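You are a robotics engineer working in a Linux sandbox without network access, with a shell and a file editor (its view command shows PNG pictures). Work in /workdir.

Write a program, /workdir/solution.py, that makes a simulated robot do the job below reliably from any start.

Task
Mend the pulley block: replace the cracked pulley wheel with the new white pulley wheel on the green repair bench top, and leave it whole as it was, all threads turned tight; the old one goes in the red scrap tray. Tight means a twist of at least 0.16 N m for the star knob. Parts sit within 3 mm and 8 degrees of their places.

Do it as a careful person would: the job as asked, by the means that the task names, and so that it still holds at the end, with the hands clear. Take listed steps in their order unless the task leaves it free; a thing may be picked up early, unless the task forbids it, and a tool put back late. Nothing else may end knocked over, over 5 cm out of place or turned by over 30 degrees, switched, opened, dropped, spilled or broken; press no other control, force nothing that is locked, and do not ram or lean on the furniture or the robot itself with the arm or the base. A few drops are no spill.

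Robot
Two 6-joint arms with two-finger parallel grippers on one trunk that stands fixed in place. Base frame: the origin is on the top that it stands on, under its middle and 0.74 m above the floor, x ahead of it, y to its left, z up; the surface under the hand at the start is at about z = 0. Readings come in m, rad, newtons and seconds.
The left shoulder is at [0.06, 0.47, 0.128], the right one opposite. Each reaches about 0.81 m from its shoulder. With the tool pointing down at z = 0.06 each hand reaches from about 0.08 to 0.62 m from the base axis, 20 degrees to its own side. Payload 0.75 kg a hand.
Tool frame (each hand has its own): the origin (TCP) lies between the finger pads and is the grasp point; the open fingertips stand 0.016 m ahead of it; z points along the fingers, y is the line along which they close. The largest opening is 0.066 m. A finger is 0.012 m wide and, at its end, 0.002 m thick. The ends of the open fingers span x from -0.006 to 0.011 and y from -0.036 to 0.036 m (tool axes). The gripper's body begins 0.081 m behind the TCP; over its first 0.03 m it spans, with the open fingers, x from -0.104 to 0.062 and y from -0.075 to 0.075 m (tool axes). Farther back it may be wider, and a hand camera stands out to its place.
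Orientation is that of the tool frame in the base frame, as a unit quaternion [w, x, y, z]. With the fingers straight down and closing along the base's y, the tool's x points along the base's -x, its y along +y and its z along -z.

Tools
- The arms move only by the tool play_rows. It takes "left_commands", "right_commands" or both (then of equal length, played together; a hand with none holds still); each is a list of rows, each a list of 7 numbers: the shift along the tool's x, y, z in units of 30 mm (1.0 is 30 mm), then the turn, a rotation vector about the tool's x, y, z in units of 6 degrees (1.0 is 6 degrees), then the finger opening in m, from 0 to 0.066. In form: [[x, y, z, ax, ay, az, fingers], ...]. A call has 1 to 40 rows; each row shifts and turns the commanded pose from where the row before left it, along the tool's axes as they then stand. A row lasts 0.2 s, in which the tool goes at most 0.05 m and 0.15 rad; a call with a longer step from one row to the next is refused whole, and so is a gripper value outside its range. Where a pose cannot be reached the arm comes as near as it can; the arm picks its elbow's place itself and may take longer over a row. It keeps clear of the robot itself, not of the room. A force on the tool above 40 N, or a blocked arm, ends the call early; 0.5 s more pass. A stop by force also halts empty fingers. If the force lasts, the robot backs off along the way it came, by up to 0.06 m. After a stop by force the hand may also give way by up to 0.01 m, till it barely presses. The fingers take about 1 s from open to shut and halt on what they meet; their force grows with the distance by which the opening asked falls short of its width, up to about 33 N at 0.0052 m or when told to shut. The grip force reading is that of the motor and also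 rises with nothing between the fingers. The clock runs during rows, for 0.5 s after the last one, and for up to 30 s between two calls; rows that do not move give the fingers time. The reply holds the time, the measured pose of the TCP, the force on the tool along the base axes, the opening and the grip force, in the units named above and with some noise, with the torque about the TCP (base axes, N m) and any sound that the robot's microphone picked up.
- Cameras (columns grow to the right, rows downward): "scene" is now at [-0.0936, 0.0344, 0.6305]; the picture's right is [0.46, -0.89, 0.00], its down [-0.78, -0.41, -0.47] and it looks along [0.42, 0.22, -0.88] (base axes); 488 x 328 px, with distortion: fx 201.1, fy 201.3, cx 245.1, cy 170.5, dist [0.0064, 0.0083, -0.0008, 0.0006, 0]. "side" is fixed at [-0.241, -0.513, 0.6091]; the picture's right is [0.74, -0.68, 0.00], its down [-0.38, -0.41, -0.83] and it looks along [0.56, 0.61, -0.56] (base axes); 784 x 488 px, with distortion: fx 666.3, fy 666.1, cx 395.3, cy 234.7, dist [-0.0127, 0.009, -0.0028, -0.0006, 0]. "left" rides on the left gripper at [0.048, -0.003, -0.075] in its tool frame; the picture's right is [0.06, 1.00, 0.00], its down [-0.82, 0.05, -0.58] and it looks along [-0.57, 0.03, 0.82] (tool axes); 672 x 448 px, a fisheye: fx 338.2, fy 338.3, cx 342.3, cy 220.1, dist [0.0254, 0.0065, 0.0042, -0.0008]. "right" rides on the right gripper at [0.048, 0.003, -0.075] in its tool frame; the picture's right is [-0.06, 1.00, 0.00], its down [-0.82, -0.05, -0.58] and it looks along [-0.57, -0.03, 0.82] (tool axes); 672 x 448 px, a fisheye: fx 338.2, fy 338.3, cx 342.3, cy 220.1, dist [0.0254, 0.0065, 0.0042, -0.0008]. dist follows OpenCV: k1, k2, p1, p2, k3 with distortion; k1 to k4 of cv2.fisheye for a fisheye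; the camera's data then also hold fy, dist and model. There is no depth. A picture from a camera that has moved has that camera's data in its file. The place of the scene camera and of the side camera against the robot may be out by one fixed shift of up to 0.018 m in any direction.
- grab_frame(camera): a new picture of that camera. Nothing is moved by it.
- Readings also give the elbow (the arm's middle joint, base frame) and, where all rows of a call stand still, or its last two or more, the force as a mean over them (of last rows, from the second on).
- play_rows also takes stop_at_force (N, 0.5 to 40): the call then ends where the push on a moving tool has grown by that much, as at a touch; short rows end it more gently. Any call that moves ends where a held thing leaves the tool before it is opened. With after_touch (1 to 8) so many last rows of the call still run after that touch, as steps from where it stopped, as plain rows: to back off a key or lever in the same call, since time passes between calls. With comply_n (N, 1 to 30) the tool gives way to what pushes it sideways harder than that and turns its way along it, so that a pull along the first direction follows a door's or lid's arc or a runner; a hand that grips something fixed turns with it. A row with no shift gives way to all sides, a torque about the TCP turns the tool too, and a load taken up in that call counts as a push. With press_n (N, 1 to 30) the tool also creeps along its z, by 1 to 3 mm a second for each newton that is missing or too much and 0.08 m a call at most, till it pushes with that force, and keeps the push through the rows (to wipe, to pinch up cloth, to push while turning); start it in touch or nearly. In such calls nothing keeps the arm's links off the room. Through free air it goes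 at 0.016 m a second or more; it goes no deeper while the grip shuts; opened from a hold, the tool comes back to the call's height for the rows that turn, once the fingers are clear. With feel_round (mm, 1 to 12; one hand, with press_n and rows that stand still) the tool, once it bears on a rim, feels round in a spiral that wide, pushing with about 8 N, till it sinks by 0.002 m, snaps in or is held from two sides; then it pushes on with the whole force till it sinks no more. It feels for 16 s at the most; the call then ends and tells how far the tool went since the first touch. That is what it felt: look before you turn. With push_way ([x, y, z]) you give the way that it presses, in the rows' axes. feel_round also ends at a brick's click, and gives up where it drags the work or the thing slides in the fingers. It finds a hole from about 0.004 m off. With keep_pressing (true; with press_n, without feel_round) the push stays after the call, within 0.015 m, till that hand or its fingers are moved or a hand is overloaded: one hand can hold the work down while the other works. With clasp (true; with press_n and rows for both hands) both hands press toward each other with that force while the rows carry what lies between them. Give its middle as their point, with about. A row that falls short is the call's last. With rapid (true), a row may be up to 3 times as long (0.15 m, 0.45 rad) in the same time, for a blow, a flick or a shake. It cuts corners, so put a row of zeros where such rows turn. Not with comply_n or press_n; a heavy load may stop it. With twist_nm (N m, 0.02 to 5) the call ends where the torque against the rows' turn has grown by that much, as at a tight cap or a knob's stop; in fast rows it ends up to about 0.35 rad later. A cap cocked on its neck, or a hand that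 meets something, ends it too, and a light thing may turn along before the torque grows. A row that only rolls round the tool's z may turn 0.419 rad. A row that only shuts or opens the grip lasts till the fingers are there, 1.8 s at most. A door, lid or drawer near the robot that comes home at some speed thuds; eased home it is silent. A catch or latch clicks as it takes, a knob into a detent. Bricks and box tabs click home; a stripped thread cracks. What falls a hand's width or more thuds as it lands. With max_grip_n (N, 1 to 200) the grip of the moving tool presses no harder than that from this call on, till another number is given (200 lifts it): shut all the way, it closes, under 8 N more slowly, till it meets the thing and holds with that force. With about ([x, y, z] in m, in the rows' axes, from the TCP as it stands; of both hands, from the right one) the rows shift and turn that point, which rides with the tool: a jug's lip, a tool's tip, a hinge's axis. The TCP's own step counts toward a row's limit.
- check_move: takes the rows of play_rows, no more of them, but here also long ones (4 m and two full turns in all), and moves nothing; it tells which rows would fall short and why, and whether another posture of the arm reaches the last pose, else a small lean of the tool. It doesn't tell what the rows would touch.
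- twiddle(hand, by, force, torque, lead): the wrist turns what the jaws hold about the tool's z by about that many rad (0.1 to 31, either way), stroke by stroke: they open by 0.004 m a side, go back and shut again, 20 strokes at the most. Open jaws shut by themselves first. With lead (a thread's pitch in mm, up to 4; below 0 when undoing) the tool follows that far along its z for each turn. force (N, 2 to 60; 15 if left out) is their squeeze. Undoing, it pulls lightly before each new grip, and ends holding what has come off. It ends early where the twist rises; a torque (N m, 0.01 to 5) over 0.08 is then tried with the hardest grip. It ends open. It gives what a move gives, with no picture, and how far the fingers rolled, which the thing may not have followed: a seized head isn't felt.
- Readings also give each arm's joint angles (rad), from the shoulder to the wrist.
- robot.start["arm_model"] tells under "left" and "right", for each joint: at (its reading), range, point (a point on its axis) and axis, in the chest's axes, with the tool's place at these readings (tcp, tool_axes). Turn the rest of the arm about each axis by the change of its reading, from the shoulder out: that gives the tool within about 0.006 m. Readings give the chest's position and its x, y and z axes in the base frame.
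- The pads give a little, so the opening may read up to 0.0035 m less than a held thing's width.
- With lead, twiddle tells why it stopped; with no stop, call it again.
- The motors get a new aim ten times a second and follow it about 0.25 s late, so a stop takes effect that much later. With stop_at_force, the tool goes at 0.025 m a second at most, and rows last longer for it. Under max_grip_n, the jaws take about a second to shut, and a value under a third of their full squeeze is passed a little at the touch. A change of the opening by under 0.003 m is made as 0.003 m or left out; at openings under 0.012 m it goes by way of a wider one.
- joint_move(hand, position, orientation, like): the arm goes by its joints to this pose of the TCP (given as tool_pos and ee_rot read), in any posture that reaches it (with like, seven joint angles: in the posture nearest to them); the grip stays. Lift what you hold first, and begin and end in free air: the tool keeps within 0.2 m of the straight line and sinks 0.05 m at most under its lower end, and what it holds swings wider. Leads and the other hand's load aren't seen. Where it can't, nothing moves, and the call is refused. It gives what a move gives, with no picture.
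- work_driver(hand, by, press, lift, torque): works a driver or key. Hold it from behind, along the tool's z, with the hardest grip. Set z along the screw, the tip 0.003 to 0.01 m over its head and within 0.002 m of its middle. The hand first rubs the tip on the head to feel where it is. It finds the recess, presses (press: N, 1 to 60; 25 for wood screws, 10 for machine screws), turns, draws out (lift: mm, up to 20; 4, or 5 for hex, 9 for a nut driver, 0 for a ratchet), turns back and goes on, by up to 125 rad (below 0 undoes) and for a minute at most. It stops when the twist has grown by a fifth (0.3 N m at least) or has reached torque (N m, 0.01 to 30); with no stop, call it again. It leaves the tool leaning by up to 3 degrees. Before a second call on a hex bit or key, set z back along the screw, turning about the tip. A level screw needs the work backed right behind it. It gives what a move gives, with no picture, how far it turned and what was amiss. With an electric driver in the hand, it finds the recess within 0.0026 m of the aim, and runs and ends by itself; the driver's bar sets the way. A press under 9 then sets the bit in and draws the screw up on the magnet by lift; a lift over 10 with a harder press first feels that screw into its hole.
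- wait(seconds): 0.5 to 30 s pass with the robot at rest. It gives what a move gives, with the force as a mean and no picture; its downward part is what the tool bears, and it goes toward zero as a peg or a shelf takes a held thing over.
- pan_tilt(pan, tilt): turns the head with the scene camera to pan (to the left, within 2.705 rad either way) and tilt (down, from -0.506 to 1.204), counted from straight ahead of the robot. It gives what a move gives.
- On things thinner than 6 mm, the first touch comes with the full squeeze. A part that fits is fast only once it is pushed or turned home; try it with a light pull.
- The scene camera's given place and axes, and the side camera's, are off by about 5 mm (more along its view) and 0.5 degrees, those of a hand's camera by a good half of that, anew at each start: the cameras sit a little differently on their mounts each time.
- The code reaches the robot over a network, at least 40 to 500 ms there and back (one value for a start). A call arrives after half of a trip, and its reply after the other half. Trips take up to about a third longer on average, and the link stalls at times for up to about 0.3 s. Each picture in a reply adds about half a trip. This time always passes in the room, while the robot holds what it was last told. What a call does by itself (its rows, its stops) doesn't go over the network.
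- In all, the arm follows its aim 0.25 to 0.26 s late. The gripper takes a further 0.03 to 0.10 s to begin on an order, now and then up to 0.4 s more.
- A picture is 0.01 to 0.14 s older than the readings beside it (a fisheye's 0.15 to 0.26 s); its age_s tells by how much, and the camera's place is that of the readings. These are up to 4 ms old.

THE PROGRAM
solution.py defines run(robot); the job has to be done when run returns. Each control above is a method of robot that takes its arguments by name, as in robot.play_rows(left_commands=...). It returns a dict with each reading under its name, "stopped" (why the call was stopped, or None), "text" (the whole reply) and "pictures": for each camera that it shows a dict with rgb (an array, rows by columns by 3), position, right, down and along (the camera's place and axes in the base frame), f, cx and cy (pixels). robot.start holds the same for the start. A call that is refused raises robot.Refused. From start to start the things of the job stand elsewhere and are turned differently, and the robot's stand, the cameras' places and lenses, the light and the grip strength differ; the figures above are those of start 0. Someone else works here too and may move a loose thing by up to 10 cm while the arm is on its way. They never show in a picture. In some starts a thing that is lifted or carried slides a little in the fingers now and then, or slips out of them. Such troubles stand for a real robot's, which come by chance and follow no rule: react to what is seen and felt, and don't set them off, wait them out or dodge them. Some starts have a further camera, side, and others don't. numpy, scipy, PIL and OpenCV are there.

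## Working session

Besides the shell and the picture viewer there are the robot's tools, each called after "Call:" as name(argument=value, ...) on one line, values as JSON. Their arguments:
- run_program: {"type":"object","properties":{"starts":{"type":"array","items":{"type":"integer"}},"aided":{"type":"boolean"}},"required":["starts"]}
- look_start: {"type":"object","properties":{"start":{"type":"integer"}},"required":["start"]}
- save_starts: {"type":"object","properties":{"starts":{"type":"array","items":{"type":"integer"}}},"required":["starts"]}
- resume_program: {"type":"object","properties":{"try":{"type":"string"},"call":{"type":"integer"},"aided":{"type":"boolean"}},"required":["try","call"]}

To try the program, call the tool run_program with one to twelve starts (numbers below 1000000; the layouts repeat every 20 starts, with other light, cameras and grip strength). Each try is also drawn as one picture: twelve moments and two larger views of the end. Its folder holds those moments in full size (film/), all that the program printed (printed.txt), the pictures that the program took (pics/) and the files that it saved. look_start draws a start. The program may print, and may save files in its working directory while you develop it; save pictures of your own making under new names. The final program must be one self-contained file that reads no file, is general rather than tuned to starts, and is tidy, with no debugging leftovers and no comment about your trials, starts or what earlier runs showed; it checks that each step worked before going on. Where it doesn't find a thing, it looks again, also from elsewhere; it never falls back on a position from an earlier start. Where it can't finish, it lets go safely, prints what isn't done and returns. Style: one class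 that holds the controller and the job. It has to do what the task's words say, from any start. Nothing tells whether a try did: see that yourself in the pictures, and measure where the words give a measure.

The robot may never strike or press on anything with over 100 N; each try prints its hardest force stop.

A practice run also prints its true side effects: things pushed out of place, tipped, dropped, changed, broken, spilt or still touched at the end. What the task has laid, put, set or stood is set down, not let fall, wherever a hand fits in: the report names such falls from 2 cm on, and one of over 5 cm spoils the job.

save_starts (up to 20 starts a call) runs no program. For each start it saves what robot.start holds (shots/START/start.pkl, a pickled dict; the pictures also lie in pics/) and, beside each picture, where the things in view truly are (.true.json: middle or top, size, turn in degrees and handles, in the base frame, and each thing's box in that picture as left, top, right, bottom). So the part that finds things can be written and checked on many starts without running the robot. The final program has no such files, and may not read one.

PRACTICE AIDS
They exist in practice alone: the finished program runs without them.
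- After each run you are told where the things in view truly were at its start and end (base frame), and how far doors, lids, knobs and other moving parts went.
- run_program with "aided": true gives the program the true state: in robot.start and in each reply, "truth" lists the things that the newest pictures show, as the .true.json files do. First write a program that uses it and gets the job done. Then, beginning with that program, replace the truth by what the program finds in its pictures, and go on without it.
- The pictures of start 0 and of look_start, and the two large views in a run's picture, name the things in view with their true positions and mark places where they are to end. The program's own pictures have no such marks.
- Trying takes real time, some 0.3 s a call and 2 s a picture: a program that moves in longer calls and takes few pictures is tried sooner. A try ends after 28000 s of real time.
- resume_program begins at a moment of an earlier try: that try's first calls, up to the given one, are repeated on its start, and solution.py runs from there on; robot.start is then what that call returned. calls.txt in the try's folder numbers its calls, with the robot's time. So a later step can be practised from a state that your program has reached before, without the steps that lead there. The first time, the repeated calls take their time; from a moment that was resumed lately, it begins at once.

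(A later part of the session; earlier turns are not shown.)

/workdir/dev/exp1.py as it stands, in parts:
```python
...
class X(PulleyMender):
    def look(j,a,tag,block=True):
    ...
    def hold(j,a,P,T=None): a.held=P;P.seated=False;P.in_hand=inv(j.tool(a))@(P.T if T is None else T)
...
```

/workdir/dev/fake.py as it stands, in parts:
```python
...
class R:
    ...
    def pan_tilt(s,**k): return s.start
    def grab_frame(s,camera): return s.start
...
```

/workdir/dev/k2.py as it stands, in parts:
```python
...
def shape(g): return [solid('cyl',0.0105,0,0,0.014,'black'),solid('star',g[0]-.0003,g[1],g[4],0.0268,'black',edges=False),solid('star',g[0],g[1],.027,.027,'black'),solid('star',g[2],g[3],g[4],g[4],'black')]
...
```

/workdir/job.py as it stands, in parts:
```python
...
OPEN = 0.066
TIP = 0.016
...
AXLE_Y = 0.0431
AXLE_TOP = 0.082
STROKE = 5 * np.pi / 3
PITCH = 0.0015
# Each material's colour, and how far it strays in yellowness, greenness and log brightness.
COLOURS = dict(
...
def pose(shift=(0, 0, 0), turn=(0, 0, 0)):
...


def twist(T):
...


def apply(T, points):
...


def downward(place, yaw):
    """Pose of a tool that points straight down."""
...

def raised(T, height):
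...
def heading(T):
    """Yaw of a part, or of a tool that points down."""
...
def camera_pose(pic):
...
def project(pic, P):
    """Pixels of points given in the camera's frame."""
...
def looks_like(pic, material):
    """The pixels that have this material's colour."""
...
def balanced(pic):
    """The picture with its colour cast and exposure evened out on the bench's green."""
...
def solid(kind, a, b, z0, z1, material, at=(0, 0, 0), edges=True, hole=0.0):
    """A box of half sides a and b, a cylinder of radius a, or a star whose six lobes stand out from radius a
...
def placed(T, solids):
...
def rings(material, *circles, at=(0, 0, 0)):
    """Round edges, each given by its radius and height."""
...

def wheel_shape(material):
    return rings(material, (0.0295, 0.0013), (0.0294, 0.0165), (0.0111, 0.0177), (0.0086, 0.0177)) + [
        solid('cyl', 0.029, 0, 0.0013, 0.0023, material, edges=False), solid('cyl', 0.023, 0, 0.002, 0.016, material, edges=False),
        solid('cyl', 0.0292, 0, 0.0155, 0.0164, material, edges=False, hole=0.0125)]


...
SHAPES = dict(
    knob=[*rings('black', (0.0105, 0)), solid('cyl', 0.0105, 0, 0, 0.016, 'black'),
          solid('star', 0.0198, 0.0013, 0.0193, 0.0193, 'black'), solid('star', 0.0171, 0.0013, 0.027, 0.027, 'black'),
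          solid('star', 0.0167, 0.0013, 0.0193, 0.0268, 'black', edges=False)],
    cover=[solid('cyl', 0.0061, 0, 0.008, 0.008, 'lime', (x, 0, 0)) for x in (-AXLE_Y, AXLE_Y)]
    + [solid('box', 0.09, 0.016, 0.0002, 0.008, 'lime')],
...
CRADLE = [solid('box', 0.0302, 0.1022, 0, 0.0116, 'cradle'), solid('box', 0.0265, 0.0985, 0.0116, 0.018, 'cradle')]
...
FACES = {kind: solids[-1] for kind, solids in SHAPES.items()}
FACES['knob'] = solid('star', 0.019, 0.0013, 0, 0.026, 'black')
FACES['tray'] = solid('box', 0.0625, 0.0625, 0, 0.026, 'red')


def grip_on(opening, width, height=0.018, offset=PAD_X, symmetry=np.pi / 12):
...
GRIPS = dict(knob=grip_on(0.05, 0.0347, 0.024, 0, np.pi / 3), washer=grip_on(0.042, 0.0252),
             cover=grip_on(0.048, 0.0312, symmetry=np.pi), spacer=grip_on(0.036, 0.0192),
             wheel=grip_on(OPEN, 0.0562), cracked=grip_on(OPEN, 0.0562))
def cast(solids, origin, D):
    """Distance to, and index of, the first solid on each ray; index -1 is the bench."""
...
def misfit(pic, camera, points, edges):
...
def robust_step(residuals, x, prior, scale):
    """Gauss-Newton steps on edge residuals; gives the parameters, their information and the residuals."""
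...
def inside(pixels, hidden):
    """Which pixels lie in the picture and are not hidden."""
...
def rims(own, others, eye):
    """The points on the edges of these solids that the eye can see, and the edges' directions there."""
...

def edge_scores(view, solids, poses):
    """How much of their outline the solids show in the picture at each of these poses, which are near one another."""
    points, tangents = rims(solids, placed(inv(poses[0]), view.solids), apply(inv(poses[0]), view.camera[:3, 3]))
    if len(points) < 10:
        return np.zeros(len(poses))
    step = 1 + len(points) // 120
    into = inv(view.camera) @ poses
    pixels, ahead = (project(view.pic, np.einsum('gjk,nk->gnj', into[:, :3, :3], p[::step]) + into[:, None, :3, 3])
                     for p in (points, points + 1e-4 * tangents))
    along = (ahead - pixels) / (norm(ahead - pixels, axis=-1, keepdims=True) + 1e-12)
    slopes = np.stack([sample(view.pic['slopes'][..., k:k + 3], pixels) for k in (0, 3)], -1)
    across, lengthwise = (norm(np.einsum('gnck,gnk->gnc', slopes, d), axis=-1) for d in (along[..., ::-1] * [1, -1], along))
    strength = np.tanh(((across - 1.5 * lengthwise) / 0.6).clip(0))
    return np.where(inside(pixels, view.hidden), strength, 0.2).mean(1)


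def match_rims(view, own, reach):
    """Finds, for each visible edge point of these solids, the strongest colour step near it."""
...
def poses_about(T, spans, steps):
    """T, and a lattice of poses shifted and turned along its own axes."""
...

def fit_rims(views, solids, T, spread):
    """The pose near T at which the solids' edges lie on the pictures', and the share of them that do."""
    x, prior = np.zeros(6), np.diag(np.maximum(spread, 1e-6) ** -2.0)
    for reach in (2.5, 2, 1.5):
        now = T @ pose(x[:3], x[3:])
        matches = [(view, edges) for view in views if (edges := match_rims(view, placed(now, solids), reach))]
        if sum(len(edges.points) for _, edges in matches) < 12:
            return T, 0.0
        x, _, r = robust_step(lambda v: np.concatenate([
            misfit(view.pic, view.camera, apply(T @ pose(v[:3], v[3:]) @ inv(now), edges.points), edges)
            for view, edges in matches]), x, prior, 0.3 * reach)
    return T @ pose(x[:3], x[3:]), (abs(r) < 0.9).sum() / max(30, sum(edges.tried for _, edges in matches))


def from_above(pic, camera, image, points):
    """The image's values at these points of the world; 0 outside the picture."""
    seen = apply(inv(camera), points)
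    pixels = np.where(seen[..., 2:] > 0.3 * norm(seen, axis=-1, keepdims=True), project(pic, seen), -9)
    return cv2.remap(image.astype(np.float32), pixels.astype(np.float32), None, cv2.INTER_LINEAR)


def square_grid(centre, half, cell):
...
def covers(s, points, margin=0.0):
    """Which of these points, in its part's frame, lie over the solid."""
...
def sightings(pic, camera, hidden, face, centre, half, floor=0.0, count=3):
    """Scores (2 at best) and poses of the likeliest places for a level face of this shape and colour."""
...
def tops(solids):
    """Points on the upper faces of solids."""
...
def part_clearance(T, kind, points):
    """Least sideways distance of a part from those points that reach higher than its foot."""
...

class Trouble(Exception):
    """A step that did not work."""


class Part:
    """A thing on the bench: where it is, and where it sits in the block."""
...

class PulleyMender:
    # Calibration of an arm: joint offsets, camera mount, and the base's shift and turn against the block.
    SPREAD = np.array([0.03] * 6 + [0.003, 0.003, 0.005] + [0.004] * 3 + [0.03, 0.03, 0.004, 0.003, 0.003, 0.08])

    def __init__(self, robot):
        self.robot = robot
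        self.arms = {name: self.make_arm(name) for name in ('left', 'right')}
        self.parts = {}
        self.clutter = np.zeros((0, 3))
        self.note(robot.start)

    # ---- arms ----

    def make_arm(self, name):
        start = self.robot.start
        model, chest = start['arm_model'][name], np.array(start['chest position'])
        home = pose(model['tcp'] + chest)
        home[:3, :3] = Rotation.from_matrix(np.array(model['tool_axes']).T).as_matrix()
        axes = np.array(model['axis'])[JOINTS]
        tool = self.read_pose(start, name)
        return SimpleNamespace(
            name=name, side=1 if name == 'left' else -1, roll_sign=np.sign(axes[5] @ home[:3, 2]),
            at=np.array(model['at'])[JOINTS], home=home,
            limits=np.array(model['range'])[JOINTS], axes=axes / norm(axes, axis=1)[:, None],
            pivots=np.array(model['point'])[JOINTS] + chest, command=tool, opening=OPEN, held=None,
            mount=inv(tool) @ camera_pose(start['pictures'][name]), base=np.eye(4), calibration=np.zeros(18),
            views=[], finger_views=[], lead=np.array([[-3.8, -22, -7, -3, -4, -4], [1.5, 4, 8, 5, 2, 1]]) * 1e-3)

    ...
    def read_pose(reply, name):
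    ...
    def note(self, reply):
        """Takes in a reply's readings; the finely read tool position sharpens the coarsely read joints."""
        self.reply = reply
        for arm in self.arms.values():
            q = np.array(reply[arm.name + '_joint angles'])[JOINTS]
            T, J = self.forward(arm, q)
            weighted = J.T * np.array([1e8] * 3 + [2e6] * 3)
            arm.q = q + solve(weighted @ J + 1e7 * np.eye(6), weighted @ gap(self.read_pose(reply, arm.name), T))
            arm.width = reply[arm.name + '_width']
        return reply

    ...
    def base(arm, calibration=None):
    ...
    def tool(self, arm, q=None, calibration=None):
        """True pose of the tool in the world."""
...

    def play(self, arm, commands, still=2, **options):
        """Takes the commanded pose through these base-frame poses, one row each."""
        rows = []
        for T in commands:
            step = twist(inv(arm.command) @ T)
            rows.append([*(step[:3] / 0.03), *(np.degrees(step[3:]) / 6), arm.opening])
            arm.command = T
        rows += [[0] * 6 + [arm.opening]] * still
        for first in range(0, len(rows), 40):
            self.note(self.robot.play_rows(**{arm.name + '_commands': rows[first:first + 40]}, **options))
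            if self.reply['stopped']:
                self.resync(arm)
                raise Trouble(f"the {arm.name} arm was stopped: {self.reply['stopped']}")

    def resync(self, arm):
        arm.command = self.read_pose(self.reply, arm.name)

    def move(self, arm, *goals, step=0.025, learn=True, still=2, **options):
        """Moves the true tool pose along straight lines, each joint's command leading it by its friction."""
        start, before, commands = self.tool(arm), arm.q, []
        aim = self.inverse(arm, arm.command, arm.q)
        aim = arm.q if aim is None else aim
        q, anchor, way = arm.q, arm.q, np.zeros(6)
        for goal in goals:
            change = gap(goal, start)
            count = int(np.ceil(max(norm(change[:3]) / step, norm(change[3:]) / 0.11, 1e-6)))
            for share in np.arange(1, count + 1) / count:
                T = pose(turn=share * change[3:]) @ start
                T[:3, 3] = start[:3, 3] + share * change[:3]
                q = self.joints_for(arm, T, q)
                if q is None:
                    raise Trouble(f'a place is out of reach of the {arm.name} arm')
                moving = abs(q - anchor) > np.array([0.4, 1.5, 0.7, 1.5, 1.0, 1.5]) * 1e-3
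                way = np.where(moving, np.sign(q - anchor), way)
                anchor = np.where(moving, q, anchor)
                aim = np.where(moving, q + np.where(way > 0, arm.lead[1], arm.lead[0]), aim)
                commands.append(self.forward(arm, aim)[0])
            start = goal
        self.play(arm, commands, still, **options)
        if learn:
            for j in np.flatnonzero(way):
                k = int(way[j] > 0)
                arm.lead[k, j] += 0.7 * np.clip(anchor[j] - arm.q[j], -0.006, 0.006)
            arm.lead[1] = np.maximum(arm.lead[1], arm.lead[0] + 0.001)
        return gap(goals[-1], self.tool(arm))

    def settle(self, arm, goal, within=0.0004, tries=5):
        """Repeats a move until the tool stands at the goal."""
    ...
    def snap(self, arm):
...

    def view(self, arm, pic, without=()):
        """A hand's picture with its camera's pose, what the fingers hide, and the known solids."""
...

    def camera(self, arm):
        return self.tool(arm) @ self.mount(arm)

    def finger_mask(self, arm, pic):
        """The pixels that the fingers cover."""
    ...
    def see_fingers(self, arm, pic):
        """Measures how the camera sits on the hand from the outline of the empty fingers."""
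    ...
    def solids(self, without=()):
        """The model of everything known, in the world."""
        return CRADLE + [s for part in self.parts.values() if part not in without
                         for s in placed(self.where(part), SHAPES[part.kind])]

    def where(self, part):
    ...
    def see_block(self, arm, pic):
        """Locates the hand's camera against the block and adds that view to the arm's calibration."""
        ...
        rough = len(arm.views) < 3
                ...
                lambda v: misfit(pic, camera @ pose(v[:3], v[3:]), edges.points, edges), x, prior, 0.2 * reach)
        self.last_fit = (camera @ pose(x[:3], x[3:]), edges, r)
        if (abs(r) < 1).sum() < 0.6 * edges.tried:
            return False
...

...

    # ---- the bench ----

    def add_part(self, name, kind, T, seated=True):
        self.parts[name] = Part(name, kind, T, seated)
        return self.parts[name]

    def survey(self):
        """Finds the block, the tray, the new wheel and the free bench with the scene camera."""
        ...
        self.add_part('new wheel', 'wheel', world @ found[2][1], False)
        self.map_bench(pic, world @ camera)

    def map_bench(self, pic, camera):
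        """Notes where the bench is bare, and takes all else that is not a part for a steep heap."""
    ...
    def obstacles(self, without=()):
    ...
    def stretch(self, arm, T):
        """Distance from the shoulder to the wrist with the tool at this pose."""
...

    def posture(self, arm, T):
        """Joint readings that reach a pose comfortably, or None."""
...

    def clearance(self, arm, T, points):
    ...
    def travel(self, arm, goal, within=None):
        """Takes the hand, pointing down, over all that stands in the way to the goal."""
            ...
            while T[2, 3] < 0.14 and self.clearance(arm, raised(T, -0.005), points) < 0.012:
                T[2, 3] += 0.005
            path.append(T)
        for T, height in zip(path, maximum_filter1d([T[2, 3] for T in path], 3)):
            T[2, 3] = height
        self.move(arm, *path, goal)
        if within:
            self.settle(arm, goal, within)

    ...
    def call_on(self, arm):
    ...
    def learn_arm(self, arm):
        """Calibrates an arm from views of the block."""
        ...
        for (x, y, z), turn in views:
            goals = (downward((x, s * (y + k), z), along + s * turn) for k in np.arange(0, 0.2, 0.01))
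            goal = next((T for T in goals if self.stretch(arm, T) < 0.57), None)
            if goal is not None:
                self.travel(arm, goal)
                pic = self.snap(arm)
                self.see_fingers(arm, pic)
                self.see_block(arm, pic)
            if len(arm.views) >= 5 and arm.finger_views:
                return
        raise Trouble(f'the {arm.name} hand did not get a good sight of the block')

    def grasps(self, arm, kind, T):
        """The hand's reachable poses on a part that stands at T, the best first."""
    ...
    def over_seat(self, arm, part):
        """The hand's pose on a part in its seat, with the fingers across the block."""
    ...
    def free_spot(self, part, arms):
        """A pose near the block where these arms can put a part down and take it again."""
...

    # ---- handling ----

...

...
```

```bash
cd /workdir && python3 - <<'E'
s=open('job.py').read()

# ---- module level ----
s=s.replace("""STROKE = 5 * np.pi / 3
PITCH = 0.0015
""","""LOBE = np.pi / 3
STROKE = 5 * LOBE
# The knobs' thread: advance for each radian, and the turn from catching to seating.
LEAD = 0.0015 / (2 * np.pi)
THREAD = 6.05 * 2 * np.pi
TIGHT = 0.3
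NUDGES = 0.0015 * np.array([(0, 0), (0, 1), (0, -1), (1, 0), (-1, 0)])
""")
s=s.replace("""def from_above(pic""",'''def best_pose(view, solids, T, spans, steps, spread):
    """Tries a lattice of poses about T, and fits the best of them to the picture."""
    poses = poses_about(T, spans, steps)
    scores = np.concatenate([edge_scores(view, solids, T, chunk) for chunk in np.array_split(poses, 1 + len(poses) // 2000)])
    return fit_rims(view, solids, poses[scores.argmax()], np.array(spread))


def from_above(pic''')
s=s.replace('''def edge_scores(view, solids, poses):
    """How much of their outline the solids show in the picture at each of these poses, which are near one another."""
    points, tangents = rims(solids, placed(inv(poses[0]), view.solids), apply(inv(poses[0]), view.camera[:3, 3]))
''','''def edge_scores(view, solids, T, poses):
    """How much of their outline the solids show in the picture at each of these poses near T."""
    points, tangents = rims(solids, placed(inv(T), view.solids), apply(inv(T), view.camera[:3, 3]))
''')
a=s.index("def fit_rims"); b=s.index("def best_pose")
s=s[:a]+'''def fit_rims(view, solids, T, spread):
    """The pose near T at which the solids' edges lie on the picture's, and the share of them that do."""
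    x, prior = np.zeros(6), np.diag(np.maximum(spread, 1e-6) ** -2.0)
    for reach in (2.5, 2, 1.5):
        now = T @ pose(x[:3], x[3:])
        edges = match_rims(view, placed(now, solids), reach)
        if edges is None or len(edges.points) < 12:
            return T, 0.0
        points = apply(inv(now), edges.points)
        x, _, r = robust_step(lambda v: misfit(view.pic, view.camera, apply(T @ pose(v[:3], v[3:]), points), edges),
                              x, prior, 0.3 * reach)
    return T @ pose(x[:3], x[3:]), (abs(r) < 0.9).sum() / max(30, edges.tried)


'''+s[b:]
a=s.index("class Trouble"); b=s.index("class PulleyMender")
s=s[:a]+s[b:]
s=s.replace("raise Trouble(","raise RuntimeError(")

s=s.replace("""        self.clutter = np.zeros((0, 3))
""","""        self.clutter = np.zeros((0, 3))
        self.brownness = {-1: 0.0, 1: 0.0}
        self.plate_seen_by = None
""")
a=s.index("    def play(self"); b=s.index("    def move(self")
s=s[:a]+'''    def play(self, arm, commands, still=2, **options):
        """Takes the commanded pose through these base-frame poses, one row each; tells whether it got there."""
        rows = []
        for T in commands:
            step = twist(inv(arm.command) @ T)
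            rows.append([*(step[:3] / 0.03), *(np.degrees(step[3:]) / 6), arm.opening])
            arm.command = T
        rows += [[0] * 6 + [arm.opening]] * still
        for first in range(0, len(rows), 40):
            stopped = self.note(self.robot.play_rows(**{arm.name + '_commands': rows[first:first + 40]}, **options))['stopped']
            if stopped:
                arm.command = self.read_pose(self.reply, arm.name)
            if arm.held and arm.width < GRIPS[arm.held.kind].width - 0.005:
                raise RuntimeError(f'the {self.lose(arm).label} slipped out of the fingers')
            if stopped and 'twist_nm' in options:
                return False
            if stopped:
                raise RuntimeError(f'the {arm.name} arm was {stopped}')
        return True

    def force(self, arm):
        """How hard the tool is pushed up."""
        return self.reply[arm.name + '_force'][2]

'''+s[b:]
a=s.index("    def view(self"); b=s.index("    def camera(self")
s=s[:a]+'''    def look(self, arm, *without):
        """A new picture from a hand, with its camera's pose, what the fingers hide, and the other known solids."""
        pic = self.snap(arm)
        return SimpleNamespace(pic=pic, camera=self.camera(arm), hidden=self.finger_mask(arm, pic),
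                               solids=self.solids(without))

'''+s[b:]
s=s.replace("""        return CRADLE + [s for part in self.parts.values() if part not in without
""","""        return CRADLE + [s for part in self.parts.values() if not part.lost and not any(part is p for p in without)
""")
s=s.replace("        self.last_fit = (camera @ pose(x[:3], x[3:]), edges, r)\n","")
s=s.replace('''    # ---- the bench ----

    def add_part(self, name, kind, T, seated=True):
        self.parts[name] = Part(name, kind, T, seated)
        return self.parts[name]
''','''    def see_wheels(self, arm, pic):
        """Notes how brown the block's two wheels are; the cracked one is not white."""
        camera, hidden = self.camera(arm), self.finger_mask(arm, pic)
        for end in (-1, 1):
            points = rims(rings('white', (0.025, 0.045), at=(0, end * AXLE_Y, 0)), self.solids(), camera[:3, 3])[0]
            pixels = project(pic, apply(inv(camera), points))
            column, row = pixels[inside(pixels, hidden)].astype(int).T
            self.brownness[end] += looks_like(pic, 'brown')[row, column].sum()

    def see_plate(self, arm):
        """Measures where the axle under the hand stands, as the block has some play in its cradle."""
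        plate = self.parts['plate']
        view, axle = self.look(arm, plate), pose((0, np.sign(self.tool(arm)[1, 3]) * AXLE_Y, 0))
        solids = placed(inv(axle), SHAPES['plate'])
        poses = poses_about(axle, [0.002, 0.002, 0, 0, 0, 0], [0.0004] * 6)
        scores = edge_scores(view, [s for s in solids if norm(s.T[:2, 3]) < 0.01], axle, poses)
        T, share = fit_rims(view, solids, poses[scores.argmax()], np.array([0.001, 0.001, 0, 0, 0, 0.005]))
        plate.T = T @ inv(axle) if share > 0.4 else pose()
        self.plate_seen_by = arm
        return view

    def see_held(self, arm):
        """Measures how the held part sits between the fingers."""
        part = arm.held
        view, solids, T = self.look(arm, part), SHAPES[part.kind], self.where(part)
        spread = [0.003, 0.0004, 0.002, 0, 0.01, 0.03 * (GRIPS[part.kind].symmetry > 0.5)]
        found, share = best_pose(view, solids, T, [0.004, 0, 0.004, 0, 0, 0], [0.0005] * 6, spread)
        if share < 0.75:
            spread[4] = 0.05
            slid, more = best_pose(view, solids, T, [0.012, 0, 0.009, 0, 0.42, 0], [0.0007] * 3 + [0.06] * 3, spread)
            found, share = (slid, more) if more > share + 0.1 else (found, share)
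        if share > 0.45:
            part.in_hand = inv(self.tool(arm)) @ found
        view.share = share
        return view

    def fit_part(self, view, part, T, reach=0.004):
        """The upright pose near T that fits a part best, and the share of its edges that show there."""
        span, step = YAW_SEARCH.get(part.kind, (0, 1))
        return best_pose(view, SHAPES[part.kind], T, [reach, reach, 0, 0, 0, span], [0.0008] * 5 + [step],
                         [0.002, 0.002, 0.0005, 0, 0, span])

    def locate(self, arm, part, half=0.05):
        """Looks for a part where it is thought to be, then on the bench round about; tells whether it was found."""
        view = self.look(arm, part)
        T, share = self.fit_part(view, part, part.T)
        if share < 0.7 and not part.seated:
            others = tops(view.solids)
            for score, guess in sightings(view.pic, view.camera, view.hidden, FACES[part.kind], part.T[:2, 3], half):
                if score > 0.5 and part_clearance(guess, part.kind, others) > -0.004:
                    T, share = max((T, share), self.fit_part(view, part, guess), key=lambda fit: fit[1])
        if share > 0.5:
            part.T, part.lost = T, False
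            self.clutter = self.clutter[~covers(FACES[part.kind], apply(inv(T), self.clutter), 0.025)]
        return share > 0.5

    def is_bare(self, view, part, T):
        """Whether the bench is bare where the held part is to go; what stands there is noted as clutter."""
        grid = square_grid((0, 0, 0), 0.105, 0.003).reshape(-1, 3)
        points, eye = apply(T, grid[covers(FACES[part.kind], grid, 0.014)]), view.camera[:3, 3]
        ways = (points - eye) / norm(points - eye, axis=1)[:, None]
        pixels = project(view.pic, apply(inv(view.camera), points))
        behind = cast([grown(s, 0.003) for s in self.solids()], eye, ways)[1] >= 0
        seen = inside(pixels, view.hidden) & ~behind
        column, row = pixels[seen].astype(int).T
        strange = points[seen][~looks_like(view.pic, 'bench')[row, column]]
        if len(strange) < 10:
            return True
        self.clutter = np.vstack([self.clutter, strange + [0, 0, 0.03]])
        return False

    # ---- the bench ----

    def add_part(self, name, kind, T, seated=True):
        """A part has a pose, a seat in the block and, if it is a knob, some turn of its thread engaged."""
        self.parts[name] = SimpleNamespace(kind=kind, label=name if isinstance(name, str) else kind, T=T, seat=T,
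                                           seated=seated, lost=False, in_hand=None, spot=None, thread=THREAD)
''')
s=s.replace("""def wheel_shape(material):""","""def grown(s, margin):
    return SimpleNamespace(**{**vars(s), 'a': s.a + margin, 'b': s.b + margin * (s.kind == 'box')})


def wheel_shape(material):""")
s=s.replace("""FACES['tray'] = solid('box', 0.0625, 0.0625, 0, 0.026, 'red')
""","""FACES['tray'] = solid('box', 0.0625, 0.0625, 0, 0.026, 'red')
YAW_SEARCH = dict(knob=(LOBE / 2, 0.075), cover=(0.06, 0.012), tray=(0.06, 0.02))
""")
s=s.replace("""                self.see_block(arm, pic)
            if len""","""                if self.see_block(arm, pic):
                    self.see_wheels(arm, pic)
            if len""")
s=s.replace("""            for arm in self.arms.values():
                self.rest(arm)
        else:
            raise RuntimeError('the block, the tray""","""            self.call_on(None)
        else:
            raise RuntimeError('the block, the tray""")
s=s.replace("""        self.map_bench(pic, world @ camera)
""","""        self.world = world
        self.map_bench(pic, world @ camera)
""")
s=s.replace("""                T[2, 3] += 0.005
            path.append(T)
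        for T, height in zip(path, maximum_filter1d([T[2, 3] for T in path], 3)):
            T[2, 3] = height
        self.move(arm, *path, goal)
""","""                T[2, 3] += 0.005
            path.append(T)
        heights = maximum_filter1d([T[2, 3] for T in path], 3)
        self.move(arm, *(self.drawn_in(arm, raised(T, z - T[2, 3]), 0.598) for T, z in zip(path, heights)), goal)
""")
s=s.replace('''    def posture(self, arm, T):''','''    def drawn_in(self, arm, T, stretch):
        """This pose, or the nearest one on its level that stretches the arm no farther than that."""
        way = (apply(self.base(arm), arm.pivots[0]) - T[:3, 3]) * [1, 1, 0]
        while self.stretch(arm, T) > stretch:
            T = pose(0.002 * way / norm(way)) @ T
        return T

    def posture(self, arm, T):''')
s=s.replace("""            goals = (downward((x, s * (y + k), z), along + s * turn) for k in np.arange(0, 0.2, 0.01))
            goal = next((T for T in goals if self.stretch(arm, T) < 0.57), None)
            if goal is not None:
                self.travel(arm, goal)
                pic = self.snap(arm)
                self.see_fingers(arm, pic)
                if self.see_block(arm, pic):
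                    self.see_wheels(arm, pic)
""","""            self.travel(arm, self.drawn_in(arm, downward((x, s * y, z), along + s * turn), 0.57))
            pic = self.snap(arm)
            self.see_fingers(arm, pic)
            if self.see_block(arm, pic):
                self.see_wheels(arm, pic)
""")
a=s.index("    # ---- handling ----")
s=s[:a]+'''    def search(self, part):
        """Looks for a part that is not where it was thought to be: on its axle, round about, then all over."""
        centre = part.T[:3, 3] * [1, 1, 0]
        if part.lost and part.kind != 'tray' and norm((centre - part.seat[:3, 3])[:2]) < 0.02 and self.fell_home(part):
            return
        part.lost, part.T = True, pose(centre)
        if self.look_round(part, centre, (0, 1.2, -1.2)):
            return
        self.call_on(None)
        for pan, tilt in ((0, 1.1), (0.7, 1.0), (-0.7, 1.0)):
            self.note(self.robot.pan_tilt(pan=pan, tilt=tilt))
            pic = balanced(self.robot.grab_frame(camera='scene')['pictures']['scene'])
            camera, others = self.world @ camera_pose(pic), tops(self.solids())
            nothing = np.zeros(pic['rgb'].shape[:2], bool)
            for score, T in sightings(pic, camera, nothing, FACES[part.kind], centre, 0.4, count=5):
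                if score > 0.6 and part_clearance(T, part.kind, others) > 0 and self.look_round(part, T[:3, 3], (0,)):
                    return
        raise RuntimeError(f'the {part.label} is nowhere to be seen')

    def look_round(self, part, centre, turns):
        """Looks for a part from above, with the nearer hand turned in these ways."""
        arm = min(self.arms.values(), key=lambda arm: self.stretch(arm, downward(centre, 0)) - 0.1 * (arm is self.main))
        self.call_on(arm)
        arm.opening = arm.opening if arm.held else OPEN
        x, y, _ = centre - apply(self.base(arm), arm.pivots[0])
        for turn in turns:
            T = downward(centre + [0, 0, 0.17], np.arctan2(y, x) + turn) @ pose((0.03, 0, 0))
            T = self.drawn_in(arm, T, 0.58)
            if self.posture(arm, T) is not None and self.clearance(arm, T, self.obstacles()) > 0.01:
                self.travel(arm, T)
                part.T = pose(centre)
                if self.locate(arm, part, 0.2):
                    return True
        return False

    def fell_home(self, part):
        """Whether a part that slipped over its axle is now on that axle."""
        view = self.visit(self.main, part)
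        part.thread = 0.0
        T, share = self.fit_part(view, part, self.resting(part), 0.002)
        if share > 0.5:
            part.T, part.seated, part.lost = T, True, False
        return share > 0.5

    # ---- handling ----

    def reaches(self, arm, part):
        if part.seated:
            return self.stretch(arm, downward(part.T[:3, 3] * [1, 1, 0] + [0, 0, 0.13], 0)) < 0.585
        return bool(self.grasps(arm, 'cracked' if part.kind == 'tray' else part.kind, part.T))

    def resting(self, part):
        """A part's pose on its axle; a knob stands as high as its thread is undone."""
        undone = THREAD - np.clip(part.thread, 0, THREAD) if part.kind == 'knob' else 0
        return raised(self.parts['plate'].T @ part.seat, undone * LEAD)

    def lose(self, arm):
        part = arm.held
        part.T, part.lost, arm.held = self.where(part), True, None
        self.plate_seen_by = None
        return part

    def take(self, arm, part, G):
        """Comes down on a part from just above it and grips it."""
        self.settle(arm, raised(G, max(FACES[part.kind].z1 + 0.012, self.tool(arm)[2, 3] - G[2, 3] - 0.01)), 0.001)
        self.move(arm, raised(G, 0.003), step=0.012)
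        self.settle(arm, G, 0.0006, 3)
        self.close_on(arm, part)

    def close_on(self, arm, part):
        if abs(self.grip(arm, 0, max_grip_n=20) - GRIPS[part.kind].width) > 0.003:
            raise RuntimeError(f'the fingers did not close on the {part.label}')
        x, _, z = apply(inv(self.tool(arm)), part.T[:3, 3])
        part.in_hand, part.seated, arm.held = pose((x, 0, z)) @ np.diag([-1.0, 1, -1, 1]), False, part

    def let_go(self, arm, floor):
        """Opens the fingers and draws them up clear of the part, which stands at this height."""
        part = arm.held
        T = self.where(part)
        part.T, arm.held = pose((*T[:2, 3], floor), (0, 0, heading(T))), None
        self.move(arm, raised(self.tool(arm), 0.0003), learn=False, still=0)
        self.grip(arm, GRIPS[part.kind].opening)
        self.rise(arm, max(floor + FACES[part.kind].z1, AXLE_TOP if part.seated else 0.032))

    def rise(self, arm, top):
        """Lifts the fingertips, and what they hold, straight up to above this height."""
        foot = min(self.tool(arm)[2, 3] - TIP, self.where(arm.held)[2, 3] if arm.held else 1)
        if foot < top + 0.011:
            self.move(arm, raised(self.tool(arm), top + 0.012 - foot), step=0.006 if arm.held else 0.012, learn=False)

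    def hand_for(self, arm, T):
        """The tool's pose that brings the held part to T."""
        return T @ inv(arm.held.in_hand)

    def set_down(self, arm, T):
        """Lowers the held part until it stands at T."""
        goal = self.hand_for(arm, T)
        error = self.move(arm, raised(goal, 0.005), step=0.008, learn=False)[2]
        for depth in (0.0015, 0.003, 0.005):
            if error < -0.004:
                break
            error = self.move(arm, raised(goal, -depth), step=0.004, learn=False)[2]
            if error < -0.001:
                break
        if self.where(arm.held)[2, 3] > T[2, 3] + 0.004:
            raise RuntimeError(f'the {arm.held.label} did not come all the way down')

    def park(self, arm, *takers):
        """Puts the held part on the bench, within reach of these other arms too."""
        part = arm.held
        self.call_on(arm)
        for _ in range(5):
            T = self.free_spot(part, [arm, *takers])
            self.travel(arm, raised(T, 0.04) @ GRIPS[part.kind].tool)
            if self.is_bare(self.see_held(arm), part, T):
                break
        else:
            raise RuntimeError(f'no bare place was found for the {part.label}')
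        self.set_down(arm, T)
        self.let_go(arm, 0)
        part.spot = None
        if not self.locate(arm, part):
            self.search(part)

    def fetch(self, arm, part):
        """Picks a part up from the bench."""
        for _ in range(5):
            options, before = self.grasps(arm, part.kind, part.T), part.T
            if not options:
                raise RuntimeError(f'the {part.label} is out of reach of the {arm.name} arm')
            self.call_on(arm)
            arm.opening = GRIPS[part.kind].opening
            self.travel(arm, raised(options[0], 0.04))
            if not self.locate(arm, part):
                self.search(part)
            elif norm(part.T[:3, 3] - before[:3, 3]) < 0.012:
                G = pose(part.T[:3, 3] - before[:3, 3]) @ options[0]
                return self.take(arm, part, self.lined_up(part, G) if part.kind in YAW_SEARCH else G)
        raise RuntimeError(f'the {part.label} does not stay in one place')

    @staticmethod
    def lined_up(part, G):
        """The grasp on a part whose heading is nearest to that of G."""
        grip = GRIPS[part.kind]
        steps = np.round((heading(G) - heading(part.T)) / grip.symmetry)
        return part.T @ pose(turn=(0, 0, steps * grip.symmetry)) @ grip.tool

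    def above_seat(self, arm, part, top):
        """Takes the open hand over a part's seat, the fingertips above this height; gives the grasp there."""
        self.call_on(arm)
        arm.opening = GRIPS[part.kind].opening
        G = self.over_seat(arm, part) @ GRIPS[part.kind].tool
        self.travel(arm, raised(G, top + TIP + 0.012 - G[2, 3]))
        return G

    def visit(self, arm, part):
        """Looks at the axle of a part from above."""
        self.above_seat(arm, part, AXLE_TOP + 0.025 * (part.kind == 'knob' and part.lost))
        return self.see_plate(arm)

    def take_off(self, arm, part):
        """Takes a part off its axle."""
        if part.kind == 'knob':
            self.unscrew(arm, part)
        else:
            self.visit(arm, part)
            part.T = self.resting(part)
            self.take(arm, part, self.over_seat(arm, part) @ GRIPS[part.kind].tool)
        self.plate_seen_by = None
        self.rise(arm, AXLE_TOP)

    def get(self, arm, part):
        """Gets a part into this hand, by way of the other hand and the bench if it is out of reach."""
        other = self.helper if arm is self.main else self.main
        if not self.reaches(arm, part):
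            (self.take_off if part.seated else self.fetch)(other, part)
            self.park(other, arm)
        (self.take_off if part.seated else self.fetch)(arm, part)

    def thread_on(self, arm, T, nudge):
        """Brings the held part over the axle's end, in line with its seat T, and lowers it by a few millimetres."""
        over = pose((*nudge, AXLE_TOP - T[2, 3])) @ T
        self.rise(arm, AXLE_TOP - 0.004)
        self.settle(arm, self.hand_for(arm, raised(over, 0.009)), 0.001)
        self.see_held(arm)
        self.settle(arm, self.hand_for(arm, raised(over, 0.004)), 0.0005)
        for depth in (0.002, 0.005, 0.0065):
            error = self.move(arm, self.hand_for(arm, raised(over, -depth)), step=0.003, learn=False)[2]
            if depth + error > 0.004 or error < -0.003:
                break

    def fit(self, arm):
        """Puts the held part on its axle."""
        part, T = arm.held, self.over_seat(arm, arm.held)
        self.travel(arm, self.hand_for(arm, raised(T, AXLE_TOP + 0.013 - T[2, 3])))
        self.plate_seen_by = None
        for nudge in NUDGES:
            self.thread_on(arm, T, nudge)
            self.see_held(arm)
            if self.where(part)[2, 3] < AXLE_TOP - 0.0028:
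                break
        else:
            raise RuntimeError(f'the {part.label} did not go on its axle')
        self.set_down(arm, pose((*nudge / 2, 0)) @ T)
        part.seated = True
        self.let_go(arm, T[2, 3])
        if self.fit_part(self.see_plate(arm), part, self.resting(part), 0.002)[1] < 0.3:
            part.seated, part.lost = False, True
            raise RuntimeError(f'the {part.label} is not seen in its place')

    # ---- knobs ----

    @staticmethod
    def rolled(arm):
        """How far the wrist is rolled, clockwise from above."""
        return arm.roll_sign * arm.q[5]

    def roll(self, arm, angle, shift=(0, 0, 0), **options):
        """Rolls the tool about its own axis, clockwise from above, after a row for the fingers and a small shift."""
        count = int(np.ceil(abs(angle) / 0.41))
        start = pose(self.base(arm)[:3, :3].T @ shift) @ arm.command
        rows = [start @ pose(turn=(0, 0, angle * (k + 1) / count)) for k in range(count)]
        return self.play(arm, [arm.command] * (abs(arm.width - arm.opening) > 0.01 and not arm.held) + rows, **options)

    def reach_knob(self, arm, part):
        """Lowers the open fingers round a knob on its axle."""
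        part.T = pose(self.resting(part)[:3, 3], (0, 0, heading(part.T)))
        G = self.above_seat(arm, part, part.T[2, 3] + FACES['knob'].z1)
        if not self.locate(arm, part):
            part.seated, part.lost = False, True
            raise RuntimeError('a knob is not seen on its axle')
        G = self.lined_up(part, G)
        self.settle(arm, raised(G, 0.03), 0.001)
        self.move(arm, raised(G, 0.002), step=0.01)
        self.settle(arm, G, 0.0006, 3)

    def wind_back(self, arm, part, way):
        """Lets go of a knob and rolls back by whole lobes, to where a stroke in this direction begins."""
        arm.opening = GRIPS['knob'].opening
        height = self.resting(part)[2, 3] - part.T[2, 3]
        part.T = raised(part.T, height)
        self.roll(arm, -way * LOBE * np.floor((way * self.rolled(arm) + STROKE / 2 + 0.17) / LOBE),
                  arm.drift + [0, 0, height], still=0)
        arm.drift = 0.6 * ((part.T @ GRIPS['knob'].tool)[:3, 3] - self.tool(arm)[:3, 3]).clip(-0.003, 0.003)

    def stroke(self, arm, part, angle, **options):
        """Grips a knob and turns it; tells whether it turned all the way."""
        arm.opening, before = 0 if arm.held else 0.028, self.rolled(arm)
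        free = self.roll(arm, angle, still=1, max_grip_n=20 if arm.held else 15, **options)
        if arm.width < GRIPS['knob'].width - 0.003:
            raise RuntimeError('the fingers missed a knob')
        part.thread += self.rolled(arm) - before
        return free

    def is_fast(self, arm):
        """Whether the held knob resists a light pull."""
        level = self.tool(arm)
        error = self.move(arm, raised(level, 0.005), step=0.003, learn=False)[2]
        fast = error > 0.0025 and self.force(arm) < -8
        if fast:
            self.move(arm, level, learn=False, still=1)
        return fast

    def unscrew(self, arm, part):
        """Undoes a knob and ends holding it; the fingers never open within a little of the thread's end."""
        self.reach_knob(arm, part)
        arm.drift = np.zeros(3)
        for _ in range(14):
            self.wind_back(arm, part, -1)
            angle = STROKE / 2 + self.rolled(arm)
            self.stroke(arm, part, -(part.thread - 1.5 if -1.5 < part.thread - angle < 0.9 and part.thread > 2 else angle))
            if part.thread < 0:
                part.T = raised(part.T, self.resting(part)[2, 3] - part.T[2, 3])
                self.close_on(arm, part)
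                if not self.is_fast(arm):
                    return
                part.thread, part.seated, arm.held = 1.5, True, None
        raise RuntimeError('a knob does not come off')

    def start_thread(self, arm):
        """Sets the held knob on its axle and turns it until its thread has caught."""
        part, T = arm.held, self.over_seat(arm, arm.held)
        self.travel(arm, self.hand_for(arm, raised(T, AXLE_TOP + 0.013 - T[2, 3])))
        self.plate_seen_by = None
        for nudge in NUDGES:
            self.rise(arm, AXLE_TOP - 0.004)
            self.roll(arm, -STROKE / 2 - self.rolled(arm), still=1)
            self.thread_on(arm, pose(T[:3, 3], (0, 0, heading(self.where(part)))), nudge)
            if norm(part.in_hand[:2, 3]) > 0.003 or norm(part.in_hand[:2, 2]) > 0.07:
                raise RuntimeError('a knob sits askew in the fingers')
            part.thread = 0.0
            if self.stroke(arm, part, STROKE / 2 - self.rolled(arm), twist_nm=0.15) and self.is_fast(arm):
                part.T = pose((*self.where(part)[:2, 3] / 2 + T[:2, 3] / 2, self.resting(part)[2, 3]))
                part.seated, arm.held = True, None
                return
            self.roll(arm, -STROKE / 2 - self.rolled(arm), still=1)
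        raise RuntimeError('the thread of a knob does not catch')

    def tighten(self, arm, part):
        """Runs a knob down, the fingers being round it, and turns it tight in small steps."""
        arm.drift, idle = np.zeros(3), []
        for k in range(12):
            self.wind_back(arm, part, 1)
            if k == 0:
                self.settle(arm, downward((part.T @ GRIPS['knob'].tool)[:3, 3], heading(self.tool(arm))), 0.0007, 3)
                arm.drift = np.zeros(3)
            angle = min(STROKE / 2 - self.rolled(arm), max(THREAD - 1.4 - part.thread, 0.05))
            if self.stroke(arm, part, angle, twist_nm=0.15) and angle > 3:
                idle.append(self.torque(arm))
                continue
            rest = min(np.median(idle), 0.15) if idle else 0.06
            while self.rolled(arm) < STROKE / 2 + 0.25 and part.thread < THREAD + 4 * np.pi:
                self.stroke(arm, part, np.interp(self.torque(arm) - rest, [0.03, 0.06, 0.16], [0.2, 0.07, 0.045]))
                if self.torque(arm) > max(TIGHT, rest + 0.23):
                    return self.leave_knob(arm, part)
        raise RuntimeError('a knob does not get tight')

    def torque(self, arm):
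        """The twist against a clockwise turn of the tool."""
        return self.reply[arm.name + '_ft_torque'][2]

    def leave_knob(self, arm, part):
        """Lets go of a tight knob and sees that it sits on its washer."""
        part.thread = THREAD
        part.T = pose((*part.T[:2, 3], part.seat[2, 3]), (0, 0, heading(self.tool(arm))))
        self.roll(arm, -0.03, still=1)
        self.grip(arm, GRIPS['knob'].opening)
        self.rise(arm, part.T[2, 3] + FACES['knob'].z1)
        if not self.locate(arm, part) or norm(part.T[:3, 3] - part.seat[:3, 3]) > 0.003:
            raise RuntimeError('a knob is not seen in its place')

    # ---- the job ----

    def prepare(self):
        """Finds everything, gets to know both arms and shares out the bench."""
        self.survey()
        ends = [downward((0, end * AXLE_Y, 0.13), 0) for end in (-1, 1)]
        self.main, self.helper = sorted(self.arms.values(), key=lambda arm: max(self.stretch(arm, T) for T in ends))
        self.learn_arm(self.helper)
        self.learn_arm(self.main)
        self.end = max(self.brownness, key=self.brownness.get)
        if self.brownness[self.end] < 20 + 2 * self.brownness[-self.end]:
            raise RuntimeError('it is not clear which wheel is the cracked one')
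        old, new, tray = self.parts['wheel', self.end], self.parts['new wheel'], self.parts['tray']
        old.kind, old.label, new.seat = 'cracked', 'cracked wheel', old.seat
        if not any(self.reaches(arm, old) and self.reaches(arm, tray) for arm in self.arms.values()):
            old.spot = self.free_spot(old, [self.main, self.helper])
        if not self.reaches(self.main, new):
            new.spot = self.free_spot(new, [self.helper, self.main])
        for name in ('cover', ('knob', -1), ('knob', 1), ('washer', -1), ('washer', 1), ('spacer', self.end)):
            self.parts[name].spot = self.free_spot(self.parts[name], [self.main])

    def lay_aside(self, part):
        if part.seated:
            self.get(self.main, part)
            self.park(self.main)

    def scrap(self, part):
        tray = self.parts['tray']
        arm = max((self.main, self.helper), key=lambda arm: 2 * self.reaches(arm, tray) + self.reaches(arm, part))
        self.get(arm, part)
        for _ in range(4):
            before, options = tray.T, self.grasps(arm, 'cracked', pose(tray.T[:3, 3] * [1, 1, 0] + [0, 0, 0.004]))
            if not options:
                raise RuntimeError('the tray is out of reach')
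            self.travel(arm, raised(options[0], 0.05))
            if not self.locate(arm, tray, 0.13):
                self.search(tray)
            elif norm(tray.T[:3, 3] - before[:3, 3]) < 0.035:
                break
        else:
            raise RuntimeError('the tray does not stay in one place')
        T = pose((*tray.T[:2, 3], 0.004), (0, 0, heading(options[0])))
        self.settle(arm, self.hand_for(arm, raised(T, 0.04)), 0.002)
        self.see_held(arm)
        self.set_down(arm, T)
        self.let_go(arm, 0.004)
        if not self.locate(arm, part) or abs(apply(inv(tray.T), part.T[:3, 3])[:2]).max() > 0.035:
            raise RuntimeError('the cracked wheel is not seen in the tray')

    def put_back(self, part):
        arm = self.main
        if part.seated and part.kind == 'knob' and part.thread > np.pi:
            self.reach_knob(arm, part)
            return self.tighten(arm, part)
        if part.seated and part.kind != 'knob':
            return
        if self.plate_seen_by is not arm and not part.seated:
            self.visit(arm, part)
        self.get(arm, part)
        if part.kind != 'knob':
            return self.fit(arm)
        self.start_thread(arm)
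        self.tighten(arm, part)

    def free_hands(self):
        """Draws both hands clear of what they were at, and puts down what they hold."""
        for arm in self.arms.values():
            self.note(self.robot.play_rows(**{arm.name + '_commands': [[0] * 6 + [arm.opening]]}))
            if not arm.held:
                self.grip(arm, min(OPEN, max(arm.width + 0.015, 0.036)))
            over_block = (abs(self.tool(arm)[:2, 3]) < [0.07, 0.13]).all()
            self.rise(arm, 0.108 if over_block and not arm.held else AXLE_TOP if over_block else 0.035)
            if arm.held:
                self.park(arm)

    def persist(self, step, part):
        """Does a step; where it goes wrong, gets back to known ground and tries again."""
        for attempt in range(5):
            try:
                if attempt:
                    self.free_hands()
                for missing in [p for p in self.parts.values() if p.lost]:
                    self.search(missing)
                return step(part)
            except (RuntimeError, self.robot.Refused) as trouble:
                print(f'Trying again, because {trouble}.')
        raise RuntimeError('that went wrong five times')

    def steps(self):
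        far, parts = -self.main.side, self.parts
        outer = [parts[kind, end] for kind in ('knob', 'washer') for end in (far, -far)]
        inner = [parts['cover'], parts['spacer', self.end]]
        return ([('take off', self.lay_aside, part) for part in outer + inner]
                + [('scrap', self.scrap, parts['wheel', self.end])]
                + [('fit', self.put_back, part) for part in [parts['new wheel'], *inner[::-1], *outer[2:], *outer[:2]]])

    def mend(self):
        undone = ['the whole job']
        try:
            self.prepare()
            steps = self.steps()
            undone = [f'{verb} the {part.label}' for verb, _, part in steps]
            for _, step, part in steps:
                self.persist(step, part)
                undone.pop(0)
            self.call_on(None)
        except (RuntimeError, self.robot.Refused) as trouble:
            print(f"Stopped, because {trouble}. Not done: {', '.join(undone) or 'moving the arms away'}.")
            self.let_be()

    def let_be(self):
        """Leaves nothing in the hands, and the hands clear."""
        try:
            self.free_hands()
            self.call_on(None)
        except (RuntimeError, self.robot.Refused) as trouble:
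            print(f'The hands are not clear, because {trouble}.')


def run(robot):
    PulleyMender(robot).mend()
'''
s=s.replace("views=[], finger_views=[],","drift=np.zeros(3), views=[], finger_views=[],")
open('job.py','w').write(s)
E
python3 -c "import job"; grep -n "see_plate(arm)" job.py
```

```text
1164:        return self.see_plate(arm)
1212:        if self.fit_part(self.see_plate(arm), part, self.resting(part), 0.002)[1] < 0.3:
```

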